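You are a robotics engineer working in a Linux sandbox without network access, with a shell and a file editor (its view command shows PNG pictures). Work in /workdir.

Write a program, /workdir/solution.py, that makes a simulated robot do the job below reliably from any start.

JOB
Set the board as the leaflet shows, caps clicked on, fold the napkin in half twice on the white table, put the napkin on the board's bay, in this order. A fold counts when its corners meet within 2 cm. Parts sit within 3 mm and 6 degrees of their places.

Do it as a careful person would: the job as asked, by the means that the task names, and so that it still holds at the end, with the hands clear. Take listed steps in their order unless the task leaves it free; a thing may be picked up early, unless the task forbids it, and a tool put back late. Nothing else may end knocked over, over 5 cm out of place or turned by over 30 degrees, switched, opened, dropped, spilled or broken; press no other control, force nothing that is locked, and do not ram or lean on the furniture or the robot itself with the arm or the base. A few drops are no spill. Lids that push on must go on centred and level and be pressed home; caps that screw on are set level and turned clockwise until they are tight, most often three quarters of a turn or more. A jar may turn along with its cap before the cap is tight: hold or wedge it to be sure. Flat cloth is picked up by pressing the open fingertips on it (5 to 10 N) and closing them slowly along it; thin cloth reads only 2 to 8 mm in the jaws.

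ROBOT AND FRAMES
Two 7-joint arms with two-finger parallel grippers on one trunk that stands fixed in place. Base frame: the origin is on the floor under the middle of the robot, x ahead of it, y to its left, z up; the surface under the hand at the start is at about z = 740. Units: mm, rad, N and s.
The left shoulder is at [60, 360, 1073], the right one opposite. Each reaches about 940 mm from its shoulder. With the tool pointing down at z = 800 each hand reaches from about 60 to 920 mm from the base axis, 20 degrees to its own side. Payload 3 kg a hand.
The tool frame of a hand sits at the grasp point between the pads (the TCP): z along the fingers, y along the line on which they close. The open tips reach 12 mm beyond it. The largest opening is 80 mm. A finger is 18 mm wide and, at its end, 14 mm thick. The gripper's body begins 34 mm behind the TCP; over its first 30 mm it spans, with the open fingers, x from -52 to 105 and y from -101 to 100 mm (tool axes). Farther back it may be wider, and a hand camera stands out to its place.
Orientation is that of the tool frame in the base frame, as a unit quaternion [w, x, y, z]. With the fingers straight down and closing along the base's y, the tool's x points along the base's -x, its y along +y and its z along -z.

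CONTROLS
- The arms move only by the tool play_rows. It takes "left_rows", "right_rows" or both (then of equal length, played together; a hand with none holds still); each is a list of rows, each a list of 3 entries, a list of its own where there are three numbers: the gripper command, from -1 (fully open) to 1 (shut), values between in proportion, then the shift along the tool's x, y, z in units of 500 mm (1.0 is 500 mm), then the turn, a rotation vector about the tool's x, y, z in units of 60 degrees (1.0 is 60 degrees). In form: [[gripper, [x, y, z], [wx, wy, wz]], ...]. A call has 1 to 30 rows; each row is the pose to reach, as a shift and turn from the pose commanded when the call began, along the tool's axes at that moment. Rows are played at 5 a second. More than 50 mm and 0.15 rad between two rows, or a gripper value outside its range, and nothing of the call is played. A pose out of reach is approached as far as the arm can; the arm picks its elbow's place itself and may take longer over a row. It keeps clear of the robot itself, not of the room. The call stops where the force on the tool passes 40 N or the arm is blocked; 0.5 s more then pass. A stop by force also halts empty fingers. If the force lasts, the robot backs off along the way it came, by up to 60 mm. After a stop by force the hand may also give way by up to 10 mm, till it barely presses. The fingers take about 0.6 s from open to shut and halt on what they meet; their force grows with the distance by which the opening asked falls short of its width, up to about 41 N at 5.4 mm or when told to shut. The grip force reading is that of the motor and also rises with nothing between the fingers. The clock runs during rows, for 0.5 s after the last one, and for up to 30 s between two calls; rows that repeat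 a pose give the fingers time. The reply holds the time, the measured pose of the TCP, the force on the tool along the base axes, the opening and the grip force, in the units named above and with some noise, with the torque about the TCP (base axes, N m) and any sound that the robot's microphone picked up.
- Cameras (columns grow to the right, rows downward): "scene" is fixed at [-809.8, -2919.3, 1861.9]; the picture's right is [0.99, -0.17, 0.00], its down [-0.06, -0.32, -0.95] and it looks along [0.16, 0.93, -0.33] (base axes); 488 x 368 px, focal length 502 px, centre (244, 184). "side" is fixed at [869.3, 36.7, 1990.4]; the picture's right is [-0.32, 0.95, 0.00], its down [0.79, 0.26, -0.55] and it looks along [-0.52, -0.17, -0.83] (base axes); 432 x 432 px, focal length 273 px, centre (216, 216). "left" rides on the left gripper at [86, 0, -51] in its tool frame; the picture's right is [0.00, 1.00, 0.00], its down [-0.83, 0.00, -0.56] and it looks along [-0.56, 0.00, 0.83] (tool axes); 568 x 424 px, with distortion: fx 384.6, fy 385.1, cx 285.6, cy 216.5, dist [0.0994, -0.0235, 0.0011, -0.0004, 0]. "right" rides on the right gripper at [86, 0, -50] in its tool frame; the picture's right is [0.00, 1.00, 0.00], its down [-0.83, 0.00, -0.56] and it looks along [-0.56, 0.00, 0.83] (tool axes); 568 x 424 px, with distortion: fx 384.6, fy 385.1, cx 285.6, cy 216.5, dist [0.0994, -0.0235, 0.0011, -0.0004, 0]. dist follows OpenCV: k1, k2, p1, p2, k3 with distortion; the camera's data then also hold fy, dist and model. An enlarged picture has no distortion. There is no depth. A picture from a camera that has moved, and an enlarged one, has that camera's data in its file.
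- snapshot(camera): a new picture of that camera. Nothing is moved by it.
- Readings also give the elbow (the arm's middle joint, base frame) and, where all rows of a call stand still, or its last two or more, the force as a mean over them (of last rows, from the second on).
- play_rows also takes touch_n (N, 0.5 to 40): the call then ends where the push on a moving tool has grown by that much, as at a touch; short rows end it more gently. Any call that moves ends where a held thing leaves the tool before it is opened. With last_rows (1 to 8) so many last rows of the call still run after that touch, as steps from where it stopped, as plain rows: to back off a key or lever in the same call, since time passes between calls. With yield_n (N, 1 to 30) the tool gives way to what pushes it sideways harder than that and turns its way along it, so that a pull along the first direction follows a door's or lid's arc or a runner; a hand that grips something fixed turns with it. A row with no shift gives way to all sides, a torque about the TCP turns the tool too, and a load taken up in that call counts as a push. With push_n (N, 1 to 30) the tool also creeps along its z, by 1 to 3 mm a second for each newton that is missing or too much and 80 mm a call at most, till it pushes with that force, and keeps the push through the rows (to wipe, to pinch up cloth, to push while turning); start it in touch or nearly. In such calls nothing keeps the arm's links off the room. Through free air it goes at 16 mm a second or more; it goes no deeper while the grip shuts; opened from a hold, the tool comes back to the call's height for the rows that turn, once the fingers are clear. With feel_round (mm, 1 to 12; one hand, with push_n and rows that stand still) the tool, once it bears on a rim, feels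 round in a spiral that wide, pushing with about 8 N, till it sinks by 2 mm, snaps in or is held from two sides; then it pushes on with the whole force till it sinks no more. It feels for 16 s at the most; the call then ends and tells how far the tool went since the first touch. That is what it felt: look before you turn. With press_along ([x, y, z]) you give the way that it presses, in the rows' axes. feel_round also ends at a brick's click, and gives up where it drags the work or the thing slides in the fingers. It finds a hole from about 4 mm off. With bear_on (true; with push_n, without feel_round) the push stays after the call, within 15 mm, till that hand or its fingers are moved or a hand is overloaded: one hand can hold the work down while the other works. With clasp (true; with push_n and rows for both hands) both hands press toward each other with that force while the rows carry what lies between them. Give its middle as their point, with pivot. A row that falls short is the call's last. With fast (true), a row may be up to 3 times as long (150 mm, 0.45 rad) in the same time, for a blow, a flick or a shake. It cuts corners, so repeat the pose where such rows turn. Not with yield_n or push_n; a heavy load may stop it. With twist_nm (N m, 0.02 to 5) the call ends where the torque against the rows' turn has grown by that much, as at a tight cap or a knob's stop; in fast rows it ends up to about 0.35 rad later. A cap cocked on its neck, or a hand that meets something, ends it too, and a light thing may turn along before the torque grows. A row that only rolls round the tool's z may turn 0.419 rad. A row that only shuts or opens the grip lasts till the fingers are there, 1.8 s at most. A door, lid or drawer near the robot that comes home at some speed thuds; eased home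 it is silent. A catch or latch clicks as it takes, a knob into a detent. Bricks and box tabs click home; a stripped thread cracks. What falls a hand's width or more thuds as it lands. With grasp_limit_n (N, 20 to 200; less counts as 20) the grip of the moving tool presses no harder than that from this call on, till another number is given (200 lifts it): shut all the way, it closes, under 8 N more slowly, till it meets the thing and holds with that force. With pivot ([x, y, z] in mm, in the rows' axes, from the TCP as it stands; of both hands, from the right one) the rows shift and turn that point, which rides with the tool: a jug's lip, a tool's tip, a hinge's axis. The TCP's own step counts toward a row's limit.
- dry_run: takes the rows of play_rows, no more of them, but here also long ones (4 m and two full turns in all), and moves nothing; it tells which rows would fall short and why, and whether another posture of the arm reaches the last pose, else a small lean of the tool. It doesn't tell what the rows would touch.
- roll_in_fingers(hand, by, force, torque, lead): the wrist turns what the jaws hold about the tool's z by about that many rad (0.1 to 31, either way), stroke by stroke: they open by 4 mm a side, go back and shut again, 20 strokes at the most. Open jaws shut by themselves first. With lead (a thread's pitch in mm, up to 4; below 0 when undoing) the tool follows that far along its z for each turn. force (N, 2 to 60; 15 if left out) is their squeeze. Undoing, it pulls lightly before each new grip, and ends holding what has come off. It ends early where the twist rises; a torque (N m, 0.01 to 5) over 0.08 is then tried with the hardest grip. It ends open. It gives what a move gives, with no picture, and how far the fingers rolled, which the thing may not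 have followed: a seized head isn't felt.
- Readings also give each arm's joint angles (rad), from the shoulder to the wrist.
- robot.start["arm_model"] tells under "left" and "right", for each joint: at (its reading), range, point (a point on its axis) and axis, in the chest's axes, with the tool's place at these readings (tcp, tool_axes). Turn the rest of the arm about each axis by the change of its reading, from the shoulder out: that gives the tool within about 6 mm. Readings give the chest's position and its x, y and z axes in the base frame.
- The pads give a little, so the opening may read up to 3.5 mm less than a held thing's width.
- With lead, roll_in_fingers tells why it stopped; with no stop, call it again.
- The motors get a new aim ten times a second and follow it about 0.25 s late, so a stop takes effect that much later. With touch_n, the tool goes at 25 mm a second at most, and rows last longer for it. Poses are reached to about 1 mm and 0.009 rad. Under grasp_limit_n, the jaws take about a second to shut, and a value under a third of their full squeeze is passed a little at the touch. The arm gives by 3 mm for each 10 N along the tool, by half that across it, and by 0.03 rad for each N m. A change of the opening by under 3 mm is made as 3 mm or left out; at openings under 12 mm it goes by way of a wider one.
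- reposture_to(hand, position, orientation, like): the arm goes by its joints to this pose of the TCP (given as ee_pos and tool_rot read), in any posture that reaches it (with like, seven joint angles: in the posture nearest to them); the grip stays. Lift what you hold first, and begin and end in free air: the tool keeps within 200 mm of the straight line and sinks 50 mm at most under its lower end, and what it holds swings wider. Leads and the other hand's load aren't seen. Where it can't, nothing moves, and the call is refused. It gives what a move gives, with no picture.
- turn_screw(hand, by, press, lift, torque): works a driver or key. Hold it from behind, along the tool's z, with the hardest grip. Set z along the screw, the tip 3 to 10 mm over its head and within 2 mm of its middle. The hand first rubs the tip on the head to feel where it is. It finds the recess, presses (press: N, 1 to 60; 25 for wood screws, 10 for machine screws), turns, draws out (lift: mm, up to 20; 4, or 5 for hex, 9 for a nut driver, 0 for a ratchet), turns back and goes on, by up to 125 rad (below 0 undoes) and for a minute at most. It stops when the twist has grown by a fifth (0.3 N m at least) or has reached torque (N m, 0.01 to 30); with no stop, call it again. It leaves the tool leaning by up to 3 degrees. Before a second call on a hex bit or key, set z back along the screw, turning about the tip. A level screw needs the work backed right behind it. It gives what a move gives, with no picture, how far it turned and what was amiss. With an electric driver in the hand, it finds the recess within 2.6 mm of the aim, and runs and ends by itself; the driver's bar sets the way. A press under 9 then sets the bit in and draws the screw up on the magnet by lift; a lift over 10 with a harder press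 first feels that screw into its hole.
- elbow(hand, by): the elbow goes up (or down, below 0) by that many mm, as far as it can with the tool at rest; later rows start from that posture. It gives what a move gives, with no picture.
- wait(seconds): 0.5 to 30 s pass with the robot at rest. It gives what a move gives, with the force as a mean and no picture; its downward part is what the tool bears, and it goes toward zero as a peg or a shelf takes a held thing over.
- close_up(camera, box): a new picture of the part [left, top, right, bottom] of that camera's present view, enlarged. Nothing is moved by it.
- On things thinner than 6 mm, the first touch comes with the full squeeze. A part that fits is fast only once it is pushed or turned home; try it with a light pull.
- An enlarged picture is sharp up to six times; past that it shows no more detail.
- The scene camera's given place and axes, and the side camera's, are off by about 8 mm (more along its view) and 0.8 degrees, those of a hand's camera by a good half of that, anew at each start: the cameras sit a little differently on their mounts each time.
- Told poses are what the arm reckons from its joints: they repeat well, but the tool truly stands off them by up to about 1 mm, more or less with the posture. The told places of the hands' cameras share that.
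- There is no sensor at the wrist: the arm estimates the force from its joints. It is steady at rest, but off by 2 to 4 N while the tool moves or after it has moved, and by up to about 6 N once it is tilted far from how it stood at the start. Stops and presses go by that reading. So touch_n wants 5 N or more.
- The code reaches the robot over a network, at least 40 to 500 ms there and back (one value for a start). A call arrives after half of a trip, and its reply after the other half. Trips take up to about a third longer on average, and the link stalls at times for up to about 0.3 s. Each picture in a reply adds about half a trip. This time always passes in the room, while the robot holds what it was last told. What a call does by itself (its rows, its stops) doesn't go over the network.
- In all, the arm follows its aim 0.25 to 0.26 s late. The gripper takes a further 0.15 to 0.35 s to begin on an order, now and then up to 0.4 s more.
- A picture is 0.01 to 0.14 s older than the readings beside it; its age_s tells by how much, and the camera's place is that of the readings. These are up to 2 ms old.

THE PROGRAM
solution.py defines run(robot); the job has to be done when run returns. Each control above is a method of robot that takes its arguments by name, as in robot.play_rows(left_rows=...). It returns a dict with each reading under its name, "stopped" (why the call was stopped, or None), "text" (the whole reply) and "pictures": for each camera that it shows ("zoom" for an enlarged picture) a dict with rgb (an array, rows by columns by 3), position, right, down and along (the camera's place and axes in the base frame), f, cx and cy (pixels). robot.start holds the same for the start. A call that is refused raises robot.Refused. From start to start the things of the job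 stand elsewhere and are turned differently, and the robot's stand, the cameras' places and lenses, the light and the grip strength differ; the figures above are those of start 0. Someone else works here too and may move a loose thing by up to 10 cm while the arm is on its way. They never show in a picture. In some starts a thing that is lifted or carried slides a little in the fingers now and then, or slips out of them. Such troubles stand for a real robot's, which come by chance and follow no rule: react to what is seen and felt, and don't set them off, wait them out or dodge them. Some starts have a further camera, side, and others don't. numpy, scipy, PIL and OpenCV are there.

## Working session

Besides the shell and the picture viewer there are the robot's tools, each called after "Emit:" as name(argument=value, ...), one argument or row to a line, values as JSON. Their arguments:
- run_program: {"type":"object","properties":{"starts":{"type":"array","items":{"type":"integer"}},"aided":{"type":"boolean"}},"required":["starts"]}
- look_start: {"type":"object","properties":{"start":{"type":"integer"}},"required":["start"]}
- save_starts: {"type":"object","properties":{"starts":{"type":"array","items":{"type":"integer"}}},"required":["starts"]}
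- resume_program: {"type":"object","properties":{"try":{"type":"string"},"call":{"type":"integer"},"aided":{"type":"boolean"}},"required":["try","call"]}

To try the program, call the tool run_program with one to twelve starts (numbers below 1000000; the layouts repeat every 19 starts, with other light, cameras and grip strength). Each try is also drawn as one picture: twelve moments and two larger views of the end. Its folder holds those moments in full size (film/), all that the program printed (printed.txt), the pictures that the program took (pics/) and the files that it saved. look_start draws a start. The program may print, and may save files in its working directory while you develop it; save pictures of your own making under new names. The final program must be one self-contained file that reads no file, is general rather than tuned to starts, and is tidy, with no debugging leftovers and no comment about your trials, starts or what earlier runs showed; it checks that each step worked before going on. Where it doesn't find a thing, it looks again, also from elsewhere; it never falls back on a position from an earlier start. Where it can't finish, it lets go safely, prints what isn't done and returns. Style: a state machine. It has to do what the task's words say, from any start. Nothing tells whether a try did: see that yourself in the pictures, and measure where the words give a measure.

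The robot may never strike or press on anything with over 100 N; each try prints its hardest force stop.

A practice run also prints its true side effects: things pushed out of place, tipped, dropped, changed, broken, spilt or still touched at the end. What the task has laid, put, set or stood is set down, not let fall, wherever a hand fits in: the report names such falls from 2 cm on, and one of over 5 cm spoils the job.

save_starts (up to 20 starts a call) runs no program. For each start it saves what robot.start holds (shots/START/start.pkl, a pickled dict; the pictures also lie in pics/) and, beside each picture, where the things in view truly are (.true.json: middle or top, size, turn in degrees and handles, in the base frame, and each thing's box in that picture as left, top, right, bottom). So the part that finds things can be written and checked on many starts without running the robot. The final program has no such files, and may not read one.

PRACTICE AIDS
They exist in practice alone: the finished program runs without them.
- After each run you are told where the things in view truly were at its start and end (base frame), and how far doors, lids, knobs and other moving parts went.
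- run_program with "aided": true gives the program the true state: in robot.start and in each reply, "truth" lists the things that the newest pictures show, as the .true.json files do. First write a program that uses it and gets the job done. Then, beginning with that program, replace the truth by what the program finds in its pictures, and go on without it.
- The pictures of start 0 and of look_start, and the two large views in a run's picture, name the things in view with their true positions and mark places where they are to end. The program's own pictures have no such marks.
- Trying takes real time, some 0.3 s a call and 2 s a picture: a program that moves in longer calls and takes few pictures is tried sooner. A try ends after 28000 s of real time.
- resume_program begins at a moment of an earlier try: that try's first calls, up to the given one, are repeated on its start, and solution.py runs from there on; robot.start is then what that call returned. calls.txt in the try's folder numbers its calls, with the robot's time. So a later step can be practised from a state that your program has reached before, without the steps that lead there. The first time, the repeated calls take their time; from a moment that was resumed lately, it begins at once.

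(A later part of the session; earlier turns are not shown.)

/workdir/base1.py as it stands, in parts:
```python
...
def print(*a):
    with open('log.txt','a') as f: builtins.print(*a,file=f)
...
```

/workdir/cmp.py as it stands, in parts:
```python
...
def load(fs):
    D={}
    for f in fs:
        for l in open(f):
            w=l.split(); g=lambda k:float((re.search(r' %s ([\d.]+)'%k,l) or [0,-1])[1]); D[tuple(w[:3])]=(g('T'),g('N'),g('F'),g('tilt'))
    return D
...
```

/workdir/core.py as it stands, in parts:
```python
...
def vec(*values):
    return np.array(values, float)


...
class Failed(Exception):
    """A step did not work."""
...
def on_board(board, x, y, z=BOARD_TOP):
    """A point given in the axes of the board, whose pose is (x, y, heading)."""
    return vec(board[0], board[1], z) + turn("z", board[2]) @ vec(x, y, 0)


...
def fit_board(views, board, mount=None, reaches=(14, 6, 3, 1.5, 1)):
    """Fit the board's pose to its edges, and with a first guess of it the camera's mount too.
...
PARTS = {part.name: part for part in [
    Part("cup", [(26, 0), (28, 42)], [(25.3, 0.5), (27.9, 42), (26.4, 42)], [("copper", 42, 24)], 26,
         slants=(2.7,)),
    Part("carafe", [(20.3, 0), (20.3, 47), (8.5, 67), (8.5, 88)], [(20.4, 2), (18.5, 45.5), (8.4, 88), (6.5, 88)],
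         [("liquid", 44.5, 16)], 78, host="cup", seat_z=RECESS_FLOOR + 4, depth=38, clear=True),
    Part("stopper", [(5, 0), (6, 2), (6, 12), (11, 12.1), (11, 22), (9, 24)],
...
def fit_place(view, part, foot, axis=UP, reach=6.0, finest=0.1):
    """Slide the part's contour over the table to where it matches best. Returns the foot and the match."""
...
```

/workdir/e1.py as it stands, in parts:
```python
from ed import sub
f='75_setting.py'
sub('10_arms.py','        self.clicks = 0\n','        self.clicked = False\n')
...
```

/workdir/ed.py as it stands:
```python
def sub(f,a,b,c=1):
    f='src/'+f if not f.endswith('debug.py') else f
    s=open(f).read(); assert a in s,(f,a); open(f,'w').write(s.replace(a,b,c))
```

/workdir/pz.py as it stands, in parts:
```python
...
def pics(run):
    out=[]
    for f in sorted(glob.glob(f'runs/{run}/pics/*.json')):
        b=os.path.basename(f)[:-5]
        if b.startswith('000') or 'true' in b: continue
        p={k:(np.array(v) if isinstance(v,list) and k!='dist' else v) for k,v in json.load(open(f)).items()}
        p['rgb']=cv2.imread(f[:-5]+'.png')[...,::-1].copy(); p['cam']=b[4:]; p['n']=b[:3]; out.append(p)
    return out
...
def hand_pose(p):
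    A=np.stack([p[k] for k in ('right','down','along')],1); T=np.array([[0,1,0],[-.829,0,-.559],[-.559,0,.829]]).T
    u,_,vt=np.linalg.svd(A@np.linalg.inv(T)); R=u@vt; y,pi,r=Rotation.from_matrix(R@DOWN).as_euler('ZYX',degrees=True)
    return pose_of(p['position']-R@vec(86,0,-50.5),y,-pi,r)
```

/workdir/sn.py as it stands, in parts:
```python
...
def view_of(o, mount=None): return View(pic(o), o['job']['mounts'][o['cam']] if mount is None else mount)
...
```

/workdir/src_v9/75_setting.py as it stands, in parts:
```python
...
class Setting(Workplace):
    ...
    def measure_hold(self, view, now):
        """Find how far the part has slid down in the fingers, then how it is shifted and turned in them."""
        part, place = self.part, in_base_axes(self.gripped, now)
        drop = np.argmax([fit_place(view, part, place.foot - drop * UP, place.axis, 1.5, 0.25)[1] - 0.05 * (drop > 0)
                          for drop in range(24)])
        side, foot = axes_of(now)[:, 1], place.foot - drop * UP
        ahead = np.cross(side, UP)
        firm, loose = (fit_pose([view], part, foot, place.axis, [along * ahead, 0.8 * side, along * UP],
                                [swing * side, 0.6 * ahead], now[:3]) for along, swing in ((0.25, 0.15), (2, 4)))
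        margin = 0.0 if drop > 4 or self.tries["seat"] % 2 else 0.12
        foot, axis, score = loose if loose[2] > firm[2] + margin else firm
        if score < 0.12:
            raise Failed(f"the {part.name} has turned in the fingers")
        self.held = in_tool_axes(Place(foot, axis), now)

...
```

```bash
cd /workdir; python - <<'E'
from ed import sub
sub('75_setting.py', """        foot, axis, score = loose if loose[2] > firm[2] + margin else firm
        if score < 0.12:
            raise Failed(f"the {part.name} has turned in the fingers")
""", """        foot, axis, _ = loose if loose[2] > firm[2] + margin else firm
        if max(firm[2], loose[2]) < 0.08:
            raise Failed(f"the {part.name} has turned in the fingers")
""")
E
python - <<'E'
from pz import *
P=pics('047_start1015')
for i,p in enumerate(P):
    if i>=18 and i<62: print(i,p['n'],p['cam'],hand_pose(p))
E
cat t41.py; head -5 runs/047_start1015/calls.txt
```

```text
18 088 right [765.7   6.3 855.4 -42.5   7.1   0.1]
19 091 right [765.4   6.4 808.8 -43.1   7.7  -0. ]
20 098 right [ 739.1 -220.1  815.1   11.5    7.1    0.1]
21 109 right [ 738.9 -221.3  857.2   12.     7.1    0.1]
22 113 right [ 567.2 -309.5  904.8    5.5    0.2   -0. ]
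23 117 right [ 566.1 -310.2  861.1    5.4    0.2   -0. ]
24 124 right [ 738.5 -220.5  901.9   11.3    0.5   -0.3]
25 140 right [ 739.4 -221.3  915.9   11.8    0.5    0.3]
26 145 left [652.   20.8 867.8 -29.7   5.1   0.1]
27 148 left [653.8  -4.2 868.   39.7   5.1  -0.1]
28 155 right [668.5   9.5 844.1  31.3   0.2  -0.2]
29 158 right [669.5  11.4 802.7  30.8  -0.    0.4]
30 165 right [ 739.7 -219.5  894.1   11.6    0.6   -0.1]
31 177 right [ 739.2 -220.7  934.5   11.5    0.5    0. ]
32 187 right [ 739.8 -219.3  933.9   11.6    0.5    0.1]
33 193 left [673.1 284.1 921.5  -7.   14.2  -0.1]
34 196 left [673.5 284.2 874.2  -7.1  14.2   0.4]
35 204 left [739.6 -93.2 881.2 -33.9  14.2   0.1]
36 210 left [743.1 -96.  880.2 -33.5  13.   -0.3]
37 213 left [742.3 -95.8 906.5 -33.4  13.   -0.3]
38 217 left [739.7 -93.5 880.9 -33.6  18.5   0.4]
39 220 left [739.5 -94.  897.5 -33.6  18.5   0.4]
40 222 left [740.1 -93.5 880.9 -33.5  15.4   0.2]
41 225 left [740.1 -93.5 880.9 -33.5  15.4   0.2]
42 229 left [742.7 -95.7 880.1 -34.1  20.    0.4]
43 233 left [742.5 -95.8 895.9 -34.1  20.    0.3]
44 235 left [741.3 -94.5 880.2 -34.   15.6   0.1]
45 238 left [741.4 -94.5 880.2 -34.   15.7   0.1]
46 242 left [739.1 -95.4 879.6 -33.8  20.7   0.4]
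47 249 left [673.4 282.8 875.7  -7.1  19.9   0.3]
48 257 left [674.9 285.2 935.9  -7.1  14.1  -0. ]
49 261 left [665.9 290.8 921.8  -6.6  14.1  -0. ]
50 265 left [665.4 290.4 874.   -6.6  14.2  -0.1]
51 272 left [739.6 -92.9 882.  -33.8  14.3  -0.2]
52 284 left [739.  -93.6 923.3 -33.8  14.2   0.1]
53 290 right [ 890.2 -329.7  850.6   57.    27.2   -0.1]
54 293 right [ 888.5 -329.   807.    57.    27.2   -0.3]
55 302 right [ 579.5 -148.8  805.4   22.1   27.1   -0.2]
56 311 right [ 579.7 -150.1  855.7   22.2   27.3   -0.1]
57 315 right [ 578.5 -149.6  862.8   22.1    0.4   -0.1]
58 318 right [ 578.2 -149.8  820.1   21.8    0.2   -0. ]
59 325 right [ 681.8 -153.7  814.3    8.4    0.7   -0.1]
60 336 right [ 679.7 -153.2  856.1    8.4    0.2   -0. ]
61 341 right [ 630.8 -323.4  888.3    4.     0.3   -0.2]
# carafe offset through a final run
from pz import *
run=sys.argv[1]; P=pics(run); B,M,W=calib(P,vec(*map(float,sys.argv[2:4]),0)); print(B,M)
for i in range(18,len(P)):
    v=View(P[i],M[P[i]['cam']]); b,_,sh=fit_board([v],B,reaches=(4,2,1)); out=[]
    for n in ('cup','carafe','stopper'):
        part=PARTS[n]; seat=on_board(b if sh>0.4 else B,125,-62,part.seat_z)
        if v.shows(v.project(seat+vec(0,0,part.height/2))):
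            f,s=fit_place(v,part,seat,reach=5.0)
            if s>0.3: out.append('%s %s %.2f'%(n,(f-seat)[:2],s))
    if out: print(i,P[i]['cam'][0],P[i]['position'].round(),'b',(b-B)[:2],'%.2f'%sh,*out)
1 1.4 s play_rows
2 2.5 s play_rows
3 5.4 s play_rows
4 9.1 s play_rows
5 10.3 s play_rows
```

```bash
cd /workdir; python pz.py 047_start1015 4 0.75 34 48
```

```text
(no output)
```

View /workdir/v/a.png

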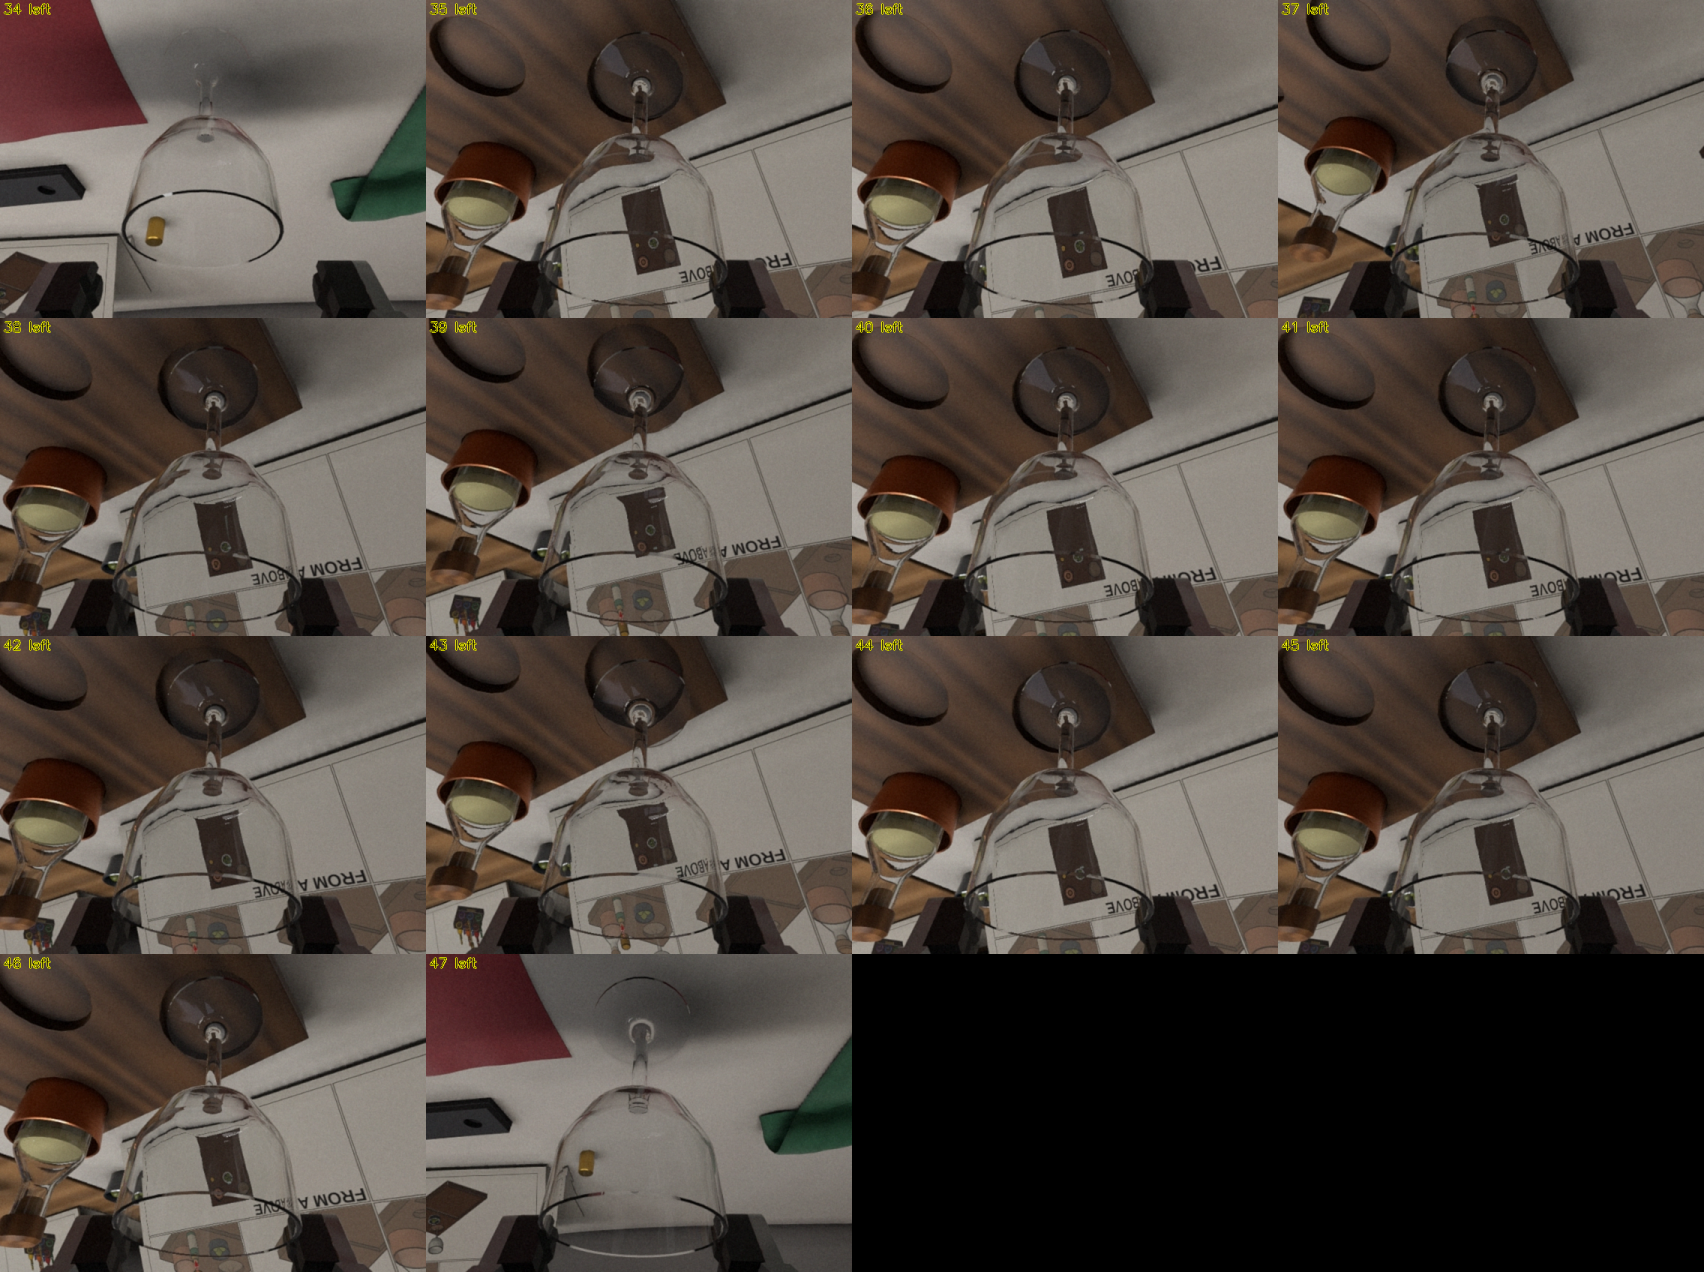

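```bash
cd /workdir; ls runs/047_start1018; cat bt.py; cat h_mix.py h_var.py; cat debug.py; ls runs/047_start1018/film
```

```text
calls.txt
film
film.png
pics
printed.txt
solution.py
# python bt.py RUN name... : prints when the true place of things changes between snapshots
import sys,glob,pickle,numpy as np
run=sys.argv[1]; last={}
for f in sorted(glob.glob(f'runs/{run}/snap*.pkl')):
    o=pickle.load(open(f,'rb'))
    for t in o.get('truth',[]):
        if any(n in t['name'] for n in sys.argv[2:]):
            c=t.get('centre') or t.get('top'); v=np.r_[c,t.get('yaw',t.get('turn',0)) if 'board' in t['name'] else 0,t.get('tilt',0)]
            if t['name'] not in last or abs(v-last[t['name']]).max()>1.1:
                print(f[-7:-4],o['job']['state'],o['job']['part'],t['name'],v.tolist()); last[t['name']]=v
def HOOK(job):
    var = dict(VAR.get(variant(), {})); log('PARAM', var); mode = var.pop('mode', 'cloth')
    job.P = {**BASE, **var}
    if mode == 'full': return
    if mode == 'cloth':
        def survey():
            job.home = list(PARTS); job.surveyed = True
            B = job.board
            job.fixed = [leaflet_obstacle(vec(B[0] + 240, B[1] + 25, 0), 12), Obstacle(on_board(B, 0, -600), TABLE + 112, (600, 480), B[2]), Obstacle(on_board(B, 300, 300), TABLE + 112, (150, 400), B[2])]
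            return job.look_at_napkin
        job.survey = survey
        job.check_board = lambda: None
        real = job.drag_into_bay
        if job.P.get('dummy'): job.P['y'] = 310
        def drag_into_bay():
            if job.tries['dummy'] >= job.P.get('dummy', 0): return real()
            log('STATE dummy'); job.tries['dummy'] += 1
            if job.tries['dummy'] >= job.P['dummy']: job.P['y'] = 250
            arms = job.arms; start = arms.pose('left'); back = level(job.board[2] + 90); start[5] = 0
            job.probe('pinched')
            arms.move('left', at_height(shifted(start, -8 * back), job.P['z']), step=8, cloth=True)
            end = shifted(start, -75 * back)
            arms.move('left', at_height(shifted(end, 25 * back), job.P['z']), step=10, cloth=True)
            arms.move('left', at_height(end, TABLE + 19), step=6, cloth=True)
            arms.grip('left', 18, 26, 26); arms.shift('left', 80 * UP, step=20)
            return job.expect(job.napkin.middle - 60 * back, job.napkin.angle, NAPKIN / 2)
        job.drag_into_bay = drag_into_bay
        recover = job.recover
        job.recover = lambda: recover() if job.tries['trouble'] < 5 else None
        return
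    if 'inject' in job.P:
        carry0 = job.carry
        def carry():
            if job.part.name != job.P['inject'] or job.tries['injected']: return carry0()
            job.tries['injected'] = 1; arms = job.arms; hand = job.plan.hand; log('STATE inject')
            way = route(hand, arms.pose(hand), job.over_goal(job.depth() + MARGIN), job.bulk(), job.obstacles(), 0.8)
            fine = in_steps({hand: arms.pose(hand)}, {hand: way}, 10)[0][hand]
            k = next((i for i, p in enumerate(fine) if norm((p - fine[0])[:2]) > job.P.get('far', 40)), len(fine) - 1)
            arms.move(hand, *fine[:k + 1], step=20)
            p = arms.pose(hand); p[2] += 8; p[3] += job.P.get('swing', 0); arms.move(hand, p); p[4] += job.P.get('tip', 30)
            arms.move(hand, p); arms.grip(hand, 80, 80); arms.grip(hand, 0, 0)
            raise Dropped('injected')
        job.carry = carry
    survey0 = job.survey
    def survey():
        n = survey0(); job.home = [p for p in PARTS if p not in mode.split()]
        return n
    job.survey = survey
    job.check_board = lambda: None
    recover = job.recover
    job.recover = lambda: recover() if job.tries['trouble'] < 5 else None
BASE = dict()
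VAR = {}
B0 = 912
for i in range(19): VAR[B0 + i] = dict(mode='full')
VAR[B0 + 1] = dict(mode='glass', inject='glass', tip=-30)
VAR[B0 + 9] = dict(mode='glass', inject='glass', tip=-32, far=100)
VAR[B0 + 16] = dict(mode='dish', inject='dish', tip=-55, far=30)


# ---- development only
import builtins, pickle, time, traceback, os, re
np.set_printoptions(suppress=True, precision=1, linewidth=220)
def log(*a):
    with open('log.txt', 'a') as f: builtins.print(*a, file=f)
def variant():
    m = re.search(r'start(\d+)', os.getcwd()); return int(m.group(1)) if m else -1
class Spy:
    def __init__(s, r): s.r = r; s.start = r.start; s.Refused = r.Refused; s.n = 0; s.t0 = time.time(); s.job = None; s.truth = {}; s.state = ''
    def __getattr__(s, name):
        def call(**k):
            o = getattr(s.r, name)(**k)
            T = {t['name']: t for t in o.get('truth', [])}; s.truth.update(T)
            if name in ('snapshot', 'close_up'):
                s.n += 1; j = s.job
                o['state'] = {a: b for a, b in j.arms.reading.items() if a not in ('pictures', 'truth', 'text')}; o['cam'] = k['camera']
                o['job'] = dict(state=s.state, mounts=j.mounts, whites=j.whites, board=j.board, places={k: (v.foot, v.axis) for k, v in j.places.items()}, held=j.held and (j.held.foot, j.held.axis), part=j.part and j.part.name, poses={h: j.arms.pose(h) for h in HANDS})
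                pickle.dump(o, open('snap%03d.pkl' % s.n, 'wb')); t = T.get(FULL.get(j.part and j.part.name))
                log('  SHOT', s.n, k['camera'], s.state, *([t['centre'], 'tilt', t.get('tilt')] if t else []), *([np.int32(T['napkin']['own_corners']).tolist()] if 'napkin' in T and len(j.home) >= 7 else []))
            elif name == 'dry_run':
                if 'every row' not in o['text']: log('  dry', o['text'][:200])
            else:
                hs = [h for h in HANDS if h + '_rows' in k or k.get('hand') == h]
                log('  t=%.1f' % o['time'], [len(k.get(h + '_rows', [])) for h in hs][:1], {a: b for a, b in k.items() if 'rows' not in a} or '', *[f"{h[0]} {o[h+'_ee_pos']} F={o[h+'_contact_force']} T={o[h+'_torque']} w={o[h+'_grip_width']} gf={o[h+'_gripper_force']}" for h in hs], *(['STOP ' + o['stopped']] if o['stopped'] else []))
                for l in o['text'].split('\n'):
                    if not l.startswith(('time', 'left_', 'right_', 'chest', 'right joints', 'left joints', 'stopped', 'stops so')): log('     >', l)
            return o
        return call
FULL = {'cup': 'copper cup', 'carafe': 'small carafe', 'stopper': 'carafe stopper', 'glass': 'small martini glass', 'dish': 'olive dish', 'atomiser': 'vermouth atomiser', 'cap': 'atomiser cap'}
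STATES = re.findall(r'return self\.(\w+)\n', SOURCE) + ['find_board', 'recover', 'finish', 'check_board', 'look_at_napkin', 'choose']
def wrap(name):
    f = getattr(Job, name)
    def g(self):
        spy = self.arms.robot; spy.state = name
        log('STATE', name, self.part.name if self.part else '', 't=%.0f real=%.0f' % (self.arms.reading['time'], time.time() - spy.t0))
        try: n = f(self)
        except Exception as e:
            log('FAIL', name, repr(e), [self.arms.width(h) for h in HANDS] if 'pinch' in name else '')
            if not isinstance(e, Failed): log(traceback.format_exc())
            raise
        if name.startswith('pinch'): log('NOTE', name, [self.arms.width(h) for h in HANDS] if 'middle' in name else self.arms.width('left'))
        if name == 'look_at_napkin' and self.napkin: k = self.napkin; log('NOTE', name, k.middle[:2], '%.1f' % k.angle, k.size, '%.2f' % (k.area / k.size.prod()))
        if name == 'calibrate': log('NOTE', self.board, {h: m.round() for h, m in self.mounts.items()})
        if name == 'survey': log('NOTE', {k: np.int32(v.foot[:2].round()).tolist() for k, v in self.places.items()}, [(o.middle[:2].round().tolist(), np.round(o.half).tolist(), round(o.angle)) for o in self.fixed[:1] + self.fixed[3:]])
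        if name == 'choose' and n.__name__ == 'approach': log('NOTE', self.part.name, self.plan.hand, self.plan.pick[:5], self.plan.put[:5], self.plan.final, '%.0f' % self.plan.cost)
        return n
    g.__name__ = name; setattr(Job, name, g)
for _n in set(STATES):
    if callable(getattr(Job, _n, None)): wrap(_n)
def watch(owner, name, tell):
    f = owner[name] if isinstance(owner, dict) else getattr(owner, name)
    def g(*a, **k):
        r = f(*a, **k); t = tell(r, *a)
        if t: log('NOTE', name, *t)
        return r
    owner.__setitem__(name, g) if isinstance(owner, dict) else setattr(owner, name, g)
watch(globals(), 'scan', lambda r, views, white, part, *a: [part.name] + [x for s, p in r[:3] for x in ('%.2f' % s, p.point(part.height / 2), p.axis)])
watch(Job, 'refresh', lambda r, self, part, view, reach: [part.name, r, self.places[part.name].foot, '%.2f' % match(view, part, self.places[part.name].foot, self.places[part.name].axis, np.zeros((1, 3)), 0.2)[0]])
watch(Job, 'measure_hold', lambda r, self, *a: [self.part.name, 'shift', self.held.foot - self.gripped.foot, 'swing', np.degrees(self.held.axis - self.gripped.axis), 'board', self.board])
watch(Job, 'has_sunk', lambda r, self: [self.part.name, r, (self.arms.pose(self.plan.hand) - self.over_goal(0))[:3]])
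def run(robot):
    spy = Spy(robot); spy.job = Job(spy)
    try: HOOK(spy.job); spy.job.run()
    except Exception: log(traceback.format_exc()); builtins.print(traceback.format_exc()[-500:])
def HOOK(job): pass
00_0s.png
01_26s.png
02_68s.png
03_92s.png
04_118s.png
05_180s.png
06_226s.png
07_318s.png
08_395s.png
09_491s.png
10_672s.png
11_741s.png
```

```bash
cd /workdir; cat src/80_folding.py src/60_cloth.py
```

```text
# ---------------------------------------------------------------- folding the napkin

class Folding(Workplace):
    """The states that fold the napkin and bring it to the bay. Each move ends with a look at the napkin."""

    def expect(self, middle, angle, size):
        """Say how the napkin should lie now; its x axis points from the first fold to the open edge."""
        self.napkin = Outline(None, vec(*middle[:2], TABLE), angle, size * vec(1, 1))
        return self.look_at_napkin

    def look_at_napkin(self):
        """Look from above till all of the napkin has been seen, and go on according to how it lies."""
        if self.napkin is None:
            self.expect(on_board(self.board, -45, 300), self.board[2], NAPKIN)
        near, angle, views = self.napkin.middle, self.napkin.angle, []
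        for x, y in [(0, 0)] + [(x, y) for y in (0, 150, -150) for x in (-100, 100)]:
            views.append(self.look("left", near + vec(x, y, 0), 400 if views else 190 + 0.75 * self.napkin.size.max()))
            napkin = napkin_outline(views, self.whites["left"], near, ground(self.board, near) + 3, angle)
            if napkin and napkin.whole:
                break
        else:
            raise Failed("the napkin is not to be seen")
        self.napkin = napkin
        x, y = in_board_axes(self.board, napkin.middle) - vec(LANE, 0)
        if napkin.fits(NAPKIN + 7, 12):
            return self.pinch_middle
        if napkin.fits(vec(NAPKIN / 2 + 2, NAPKIN + 4), 14):
            return self.pinch_end
        if not napkin.fits(NAPKIN / 2 + 3, 20):
            raise Failed("the napkin is not folded true")
        if np.hypot(x, y) < 50:
            self.home.append("napkin")
            return self.check_board
        if abs(napkin.angle - self.board[2] - 135) > 8 or abs(x) > 15 or not -18 < y - RUN_UP < 40:
            return self.turn_napkin
        return self.pinch_corner

    def bear_on(self, poses, opening, force):
        """Set the open fingertips down on the cloth and press, if it still lies as it was seen."""
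        arms = self.arms
        arms.openings.update({hand: opening for hand in poses})
        for above, step in ((40, 45), (7, 17)):
            arms.follow({hand: [shifted(pose, above * UP)] for hand, pose in poses.items()}, step=step)
        if not all(lies_as_seen(self.view(hand), self.whites[hand], self.napkin) for hand in poses):
            raise Failed("the napkin is not where it was seen")
        arms.follow({hand: [pose] for hand, pose in poses.items()}, step=3)
        arms.grip(list(poses), *[opening] * 4, push_n=force, grasp_limit_n=200)

    def sweep(self, way, force, last):
        """Close the left hand along the cloth, while the finger ahead keeps it pinned."""
        arms = self.arms
        start, first = arms.pose("left"), arms.openings["left"]
        openings = np.repeat(np.linspace(first, 12, 9)[1:], 2)
        for _ in range(5):
            start[2] = arms.pose("left")[2]
            poses = [shifted(start, way * (first - opening) / 2) for opening in openings]
            stop = arms.play({"left": arms.rows("left", poses, openings)}, push_n=force)
            openings = openings[openings < arms.width("left") + 1]
            if not stop or arms.width("left") < 14:
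                break
        if stop:
            arms.grip_pushing("left", force, *[12] * 4)
        arms.grip_pushing("left", force, last, last)

    def side_by_side(self, middle, angle, z, apart=232):
        """Poses of both hands on a line across the napkin, closing along the angle, cameras outward."""
        return {hand: pose_of(vec(*middle[:2], z) + side * apart / 2 * level(angle + 90), angle - side * 90)
                for hand, side in zip(HANDS, (-1, 1))}

    def move_both(self, middle, angle, z, step):
        paths = {hand: [pose] for hand, pose in self.side_by_side(middle, angle, z).items()}
        self.arms.follow(paths, step=step, cloth=True)

    def pinch_middle(self):
        """Pinch up the napkin's middle line with both hands."""
        arms, napkin = self.arms, self.napkin
        middle = np.mean([napkin.corner(direction) for direction in (45, 135, 225, 315)], 0)
        above = self.side_by_side(middle, napkin.angle, TABLE + 200, 260)
        self.travel("left", above["left"])
        arms.move("right", above["right"])
        self.tries["pleat"] += 1
        opening, thickest = PLEAT_TRIES[min(self.tries["pleat"], len(PLEAT_TRIES)) - 1]
        self.bear_on(self.side_by_side(middle, napkin.angle, TIPS_DOWN), opening, 10)
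        arms.grip_pushing(HANDS, 10, 0, 0)
        if not (1 < arms.width("right") < thickest and 1 < arms.width("left") < 4.6):
            arms.grip_pushing(HANDS, 5, 20, 40, 54, 60)
            raise Failed("the fingers did not take one clean pleat")
        self.move_both(middle, napkin.angle, TIPS_DOWN + HANG + 21, 12)
        return self.first_fold

    def first_fold(self):
        """Lay down the napkin that hangs by its middle, drawing the fold towards the robot."""
        angle, end = self.board[2], on_board(self.board, np.clip(430 - self.board[0], -115, -45), 290)
        self.move_both(end + 1.35 * HANG * level(angle), angle, TIPS_DOWN + HANG + 21, 6)
        self.move_both(end, angle, TIPS_DOWN + 5, 10.5)
        self.arms.grip(HANDS, 30, OPEN, OPEN)
        self.move_both(end, angle, TABLE + 180, 36)
        return self.expect(end + 50 * level(angle), angle, vec(NAPKIN / 2, NAPKIN))

    def pinch_end(self):
        """Take both layers of the folded napkin's left end."""
        left, right = self.napkin.corner(45), self.napkin.corner(-45)
        along = unit(left - right)
        point = left + 63 * np.cross(UP, along) + (5 - 53 / 2) * along
        pose = at_height(pose_of(point, heading(along) - 90, 0, -1.2), TIPS_DOWN)
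        self.travel("left", shifted(pose, 60 * UP))
        self.bear_on({"left": pose}, 53, 8)
        self.sweep(-along, 8, 4)
        if not 3 < self.arms.width("left") < 7.8 or self.arms.squeeze("left") < 1.5:
            self.undo_sweep(-along, 53)
            raise Failed("the fingers did not take both layers cleanly")
        return self.second_fold

    def undo_sweep(self, way, opening):
        start = self.arms.pose("left")
        openings = np.linspace(12, opening + 8, 10)
        poses = [shifted(start, -way * (width - 12) / 2) for width in openings]
        self.arms.play({"left": self.arms.rows("left", poses, openings)}, push_n=5)
        self.arms.openings["left"] = opening + 8

    def second_fold(self):
        """Carry that end over in an arc, lay it on the other end, and smooth the corners down."""
        arms, napkin = self.arms, self.napkin
        left, right = napkin.corner(45), napkin.corner(-45)
        along, start = unit(left - right), arms.pose("left")
        angle, radius = heading(along) - 90, (start[:3] - (left + right) / 2) @ along
        arc = [pose_of(vec(*start[:2], TIPS_DOWN + 1 + 12 * t) + 0.9 * radius * np.sin(np.pi * t) * UP
                       - (radius + 1.5) * (1 - np.cos(np.pi * t)) * along, angle)
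               for t in np.linspace(0, 1, 25)[1:]]
        self.expect(napkin.point(0, -NAPKIN / 4), angle, NAPKIN / 2)
        arms.move("left", *arc, cloth=True)
        arms.grip("left", 20, 40, 40)
        arms.shift("left", 70 * UP, step=20)
        corner = at_height(pose_of(right + 16 * along + 15 * np.cross(UP, along), angle - 90), TIPS_DOWN + 4)
        arms.openings["left"] = 30
        arms.move("left", shifted(corner, 43 * UP))
        arms.move("left", corner, step=8)
        arms.grip("left", *[30] * 4, push_n=5)
        arms.shift("left", 60 * UP, step=8)
        return self.look_at_napkin

    def turn_napkin(self):
        """Press on the napkin and slide it round till its closed corner, where all layers join, faces the bay."""
        arms, napkin = self.arms, self.napkin
        goal, angle = on_board(self.board, LANE, RUN_UP), self.board[2] + 135
        swing = angle - napkin.angle
        pose = pose_of(napkin.point(0, 0, TIPS_DOWN + 4), -swing / 2)
        self.travel("left", shifted(pose, 60 * UP))
        self.bear_on({"left": pose}, 60, 8)
        arms.move("left", pose_of(vec(*goal[:2], arms.pose("left")[2]), swing / 2), step=5, push_n=8)
        arms.shift("left", 70 * UP, step=20)
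        return self.expect(goal, angle, NAPKIN / 2)

    def pinch_corner(self):
        """Take all four layers at the closed corner."""
        napkin = self.napkin
        back = level(napkin.angle - 45)
        depth = napkin.border @ back[:2]
        tip = vec(*napkin.border[abs(depth - depth.min() - 22) < 3].mean(0), TIPS_DOWN + 3) - 22 * back
        inside, opening, force = 33, 47, 14
        pose = pose_of(tip + (inside - opening / 2) * back, napkin.angle - 135, 0, 1.2)
        self.travel("left", shifted(pose, 60 * UP))
        self.bear_on({"left": pose}, opening, force)
        self.sweep(back, force, 4.5)
        if not 2.2 < self.arms.width("left") < 10:
            self.undo_sweep(back, opening)
            raise Failed("the fingers did not take the corner cleanly")
        return self.drag_into_bay

    def drag_into_bay(self):
        """Lift that corner over the board's rim and draw the rest after it, so that the layers trail alike."""
        arms, start = self.arms, self.arms.pose("left")
        z, back = TABLE + 54, level(self.board[2] + 90)
        end = pose_of(on_board(self.board, LANE, -64, z), self.board[2])
        arms.move("left", at_height(shifted(start, -8 * back), z), step=8, cloth=True)
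        arms.move("left", shifted(end, 25 * back), step=10, cloth=True)
        arms.move("left", at_height(end, BAY_FLOOR + 19), step=6, cloth=True)
        arms.grip("left", 18, 26, 26)
        arms.shift("left", 80 * UP, step=20)
        return self.expect(on_board(self.board, *BAY_MIDDLE), self.napkin.angle, NAPKIN / 2)


# ---------------------------------------------------------------- the napkin

NAPKIN = 261.0
HANG = 103.5                # how far the napkin hangs below fingers that hold its middle
LANE = -62.0                # the line across the board along which it is drawn into the bay
RUN_UP = 250.0              # how far beside the board's middle it lies before that
TIPS_DOWN = TABLE + 13      # height of the grasp point with the fingertips on flat cloth
PLEAT_TRIES = [(48, 3.3), (52, 3.3), (46, 3.3), (50, 4.6)]      # opening to start from, thickest pleat to accept


@dataclass
class Outline:
    """The napkin's border as seen from above, and the least oblong round it."""
    border: np.ndarray
    middle: np.ndarray
    angle: float
    size: np.ndarray
    area: float = 0.0
    whole: bool = False

    def point(self, x, y, z=TABLE):
        """A point given in the oblong's axes."""
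        return vec(*self.middle[:2], z) + turn("z", self.angle) @ vec(x, y, 0)

    def corner(self, direction):
        """The corner that points in a direction, counted from the oblong's x axis."""
        outward = level(self.angle + direction)
        depth = self.border @ outward[:2]
        return vec(*self.border[depth > depth.max() - 1].mean(0), TABLE) + 1.5 * outward

    def fits(self, size, tolerance):
        return bool((abs(self.size - size) < tolerance).all() and self.area > 0.8 * self.size.prod())


def napkin_outline(views, white, near, z, angle):
    """The outline of the red cloth near a point, with the oblong's axes nearest to that angle; or None."""
    xs, ys = near[0] + span(330, 1), near[1] + span(400, 1)
    red, seen = 0.0, 0.0
    for view in views:
        mask, valid = view.flat(colour_mask(view, white, "red"), xs, ys, z)
        red, seen = red + mask * valid, seen + valid
    mask = cv2.morphologyEx(np.uint8(red > 0.55 * seen), cv2.MORPH_OPEN, np.ones((3, 3)))
    mask = cv2.morphologyEx(mask, cv2.MORPH_CLOSE, np.ones((5, 5)))
    borders = cv2.findContours(mask, cv2.RETR_EXTERNAL, cv2.CHAIN_APPROX_NONE)[0]
    cells = max(borders, key=cv2.contourArea, default=None)
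    if cells is None or cv2.contourArea(cells) < 3000:
        return None
    rows, columns = cells[:, 0, 1], cells[:, 0, 0]
    whole = bool(cv2.erode(np.uint8(seen > 0), np.ones((7, 7)), borderValue=0)[rows, columns].all())
    border = np.c_[xs[rows], ys[columns]]
    angle += (cv2.minAreaRect(np.float32(border))[2] - angle + 45) % 90 - 45
    axes = turn("z", angle)[:2, :2]
    low, high = (border @ axes).min(0), (border @ axes).max(0)
    return Outline(border, vec(*axes @ (low + high) / 2, TABLE), angle, high - low + 1, cv2.contourArea(cells), whole)


def lies_as_seen(view, white, outline):
    """Whether a close picture shows the napkin within the outline that was found before."""
    points = outline.middle + grid(span(220, 3), span(220, 3), [3])
    depth = np.array([cv2.pointPolygonTest(np.float32(outline.border[::8]), tuple(p[:2]), True) for p in points])
    pixels = view.project(points)
    telling = view.shows(pixels) & (abs(depth) > 7) & (abs(depth) < 25)
    red = sample(colour_mask(view, white, "red"), pixels[telling]) > 0.5
    return bool(np.sum(red != (depth[telling] > 0)) <= 0.25 * len(red))
```

```bash
cd /workdir; cat > t43.py <<'E'
# measured vs true offset of carafe/stopper at the stopper's last inspect
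from sn import *
import re
for d in sorted(glob.glob('runs/04[3-6]_start*')):
    L=open(d+'/log.txt').read().split('\n') if glob.glob(d+'/log.txt') else []
    part=None; n=None; last=None
    for l in L:
        if l.startswith('STATE'): st=l.split(); cur=(st[1],st[2])
        if 'SHOT' in l and cur==('inspect','stopper'): n=int(l.split()[1])
    if n is None: continue
    o=pickle.load(open(f'{d}/snap{n:03d}.pkl','rb')); j=o['job']; v=view_of(o); B=j['board']
    T={t['name']:t for t in o.get('truth',[])}
    if 'small carafe' not in T or 'cup' not in j['places']: continue
    b2,_,sh=fit_board([v],B,reaches=(4,2,1))
    seat=on_board(B,125,-62,0)[:2]; seat2=on_board(b2,125,-62,0)[:2]
    f,s=fit_place(v,PARTS['stopper'],j['places']['stopper'][0],reach=6.0)
    g,s2=fit_place(v,PARTS['carafe'],j['places']['carafe'][0],reach=4.0)
    tb=[t for k,t in T.items() if 'board' in k]
    tc=np.array(T['small carafe']['centre'][:2]); 
    tn=np.array((tb[0].get('centre') or tb[0].get('top'))[:2])+(125,-62) if tb else vec(np.nan,np.nan)
    print(d[5:],'true',tc-tn,'cup',np.array(T['copper cup']['centre'][:2])-tn if 'copper cup' in T else '','| stopper',f[:2]-seat,'%.2f'%s,'carafe',g[:2]-seat,'%.2f'%s2,'b2',seat2-seat,'%.2f'%sh,'cupm',j['places']['cup'][0][:2]-seat)
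E
python t43.py
```

```text
043_start836 true [64.  1.] cup [65.  1.] | stopper [-0.5  0.5] 0.44 carafe [-0.1  0.9] 0.23 b2 [0.1 0. ] 0.75 cupm [-1.  1.]
043_start838 true [66.  0.] cup [65.  1.] | stopper [0.1 0.1] 0.53 carafe [ 2.4 -1.1] 0.25 b2 [-0.   0.2] 0.78 cupm [-0.5 -0.1]
043_start841 true [65.  0.] cup [65.  1.] | stopper [0.6 0.3] 0.50 carafe [-3.8 -1.4] 0.24 b2 [0.2 0. ] 0.79 cupm [-0.7  0.6]
043_start843 true [66.  0.] cup [65.  0.] | stopper [0.5 0.2] 0.50 carafe [-4.2 -0.5] 0.25 b2 [-0.1 -0. ] 0.78 cupm [-0.6 -0.1]
043_start844 true [66.  2.] cup [66.  1.] | stopper [0.1 1. ] 0.44 carafe [1.3 1.3] 0.23 b2 [ 0.2 -0.1] 0.75 cupm [0.6 0.5]
043_start846 true [65.  0.] cup [65.  1.] | stopper [ 0.4 -0.2] 0.49 carafe [-2. -1.] 0.25 b2 [0.2 0.1] 0.74 cupm [-0.5  0.7]
043_start850 true [64.  1.] cup [65.  1.] | stopper [-0.8  1. ] 0.48 carafe [-4.2  0.4] 0.23 b2 [0.1 0.2] 0.80 cupm [-0.4  0.8]
043_start851 true [66.  0.] cup [66.  0.] | stopper [1.  0.2] 0.49 carafe [-3.8 -1. ] 0.25 b2 [ 0.3 -0.1] 0.72 cupm [-0.2 -0.1]
043_start852 true [65.  0.] cup [65.  0.] | stopper [ 0.1 -0.1] 0.41 carafe [0.8 0.2] 0.25 b2 [ 0.1 -0.2] 0.79 cupm [-0.1 -0.7]
043_start853 true [66.  2.] cup [65.  0.] | stopper [0.6 1.7] 0.52 carafe [3.8 0.6] 0.27 b2 [0.1 0.2] 0.82 cupm [-0.2  0.6]
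043_start854 true [65. -1.] cup [65.  0.] | stopper [ 0.2 -1.1] 0.46 carafe [-5.1 -2. ] 0.22 b2 [0.2 0. ] 0.73 cupm [-0.7 -1.3]
044_start855 true [64.  0.] cup [65.  0.] | stopper [-1.2 -0.6] 0.44 carafe [-3.3 -1.3] 0.24 b2 [ 0.7 -0.2] 0.80 cupm [-0.5 -0.7]
044_start856 true [65.  1.] cup [66.  1.] | stopper [0.1 0.7] 0.47 carafe [0.2 0.8] 0.25 b2 [0.2 0.1] 0.79 cupm [-0.2  0.6]
044_start861 true [66.  1.] cup [65.  0.] | stopper [ 0.8 -0.1] 0.52 carafe [-4.  -0.3] 0.25 b2 [0.2 0. ] 0.79 cupm [-1.3 -0.3]
044_start864 true [66.  1.] cup [66.  1.] | stopper [1.3 1.1] 0.47 carafe [1.6 1.6] 0.27 b2 [0.3 0.1] 0.77 cupm [0.4 0.5]
044_start866 true [65.  1.] cup [66.  0.] | stopper [0.5 0.3] 0.47 carafe [-5.  -1.9] 0.24 b2 [0.3 0. ] 0.78 cupm [-0.2  0.5]
044_start867 true [65.  0.] cup [66.  0.] | stopper [ 0.2 -0.5] 0.50 carafe [-2.8  2.1] 0.26 b2 [-0.  -0.1] 0.82 cupm [0.9 0.5]
044_start868 true [64.  0.] cup [65.  0.] | stopper [-1.  -0.1] 0.49 carafe [-4.3 -1. ] 0.24 b2 [-0.1 -0.1] 0.74 cupm [-0.7 -0.4]
044_start871 true [65.  0.] cup [66.  0.] | stopper [-0.4  0.2] 0.40 carafe [0.5 0.3] 0.24 b2 [-0.1 -0.1] 0.76 cupm [ 0.2 -0.6]Traceback (most recent call last):
  File "/workdir/t43.py", line 8, in <module>
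    if l.startswith('STATE'): st=l.split(); cur=(st[1],st[2])
                                                       ~~^^^
IndexError: list index out of range
```

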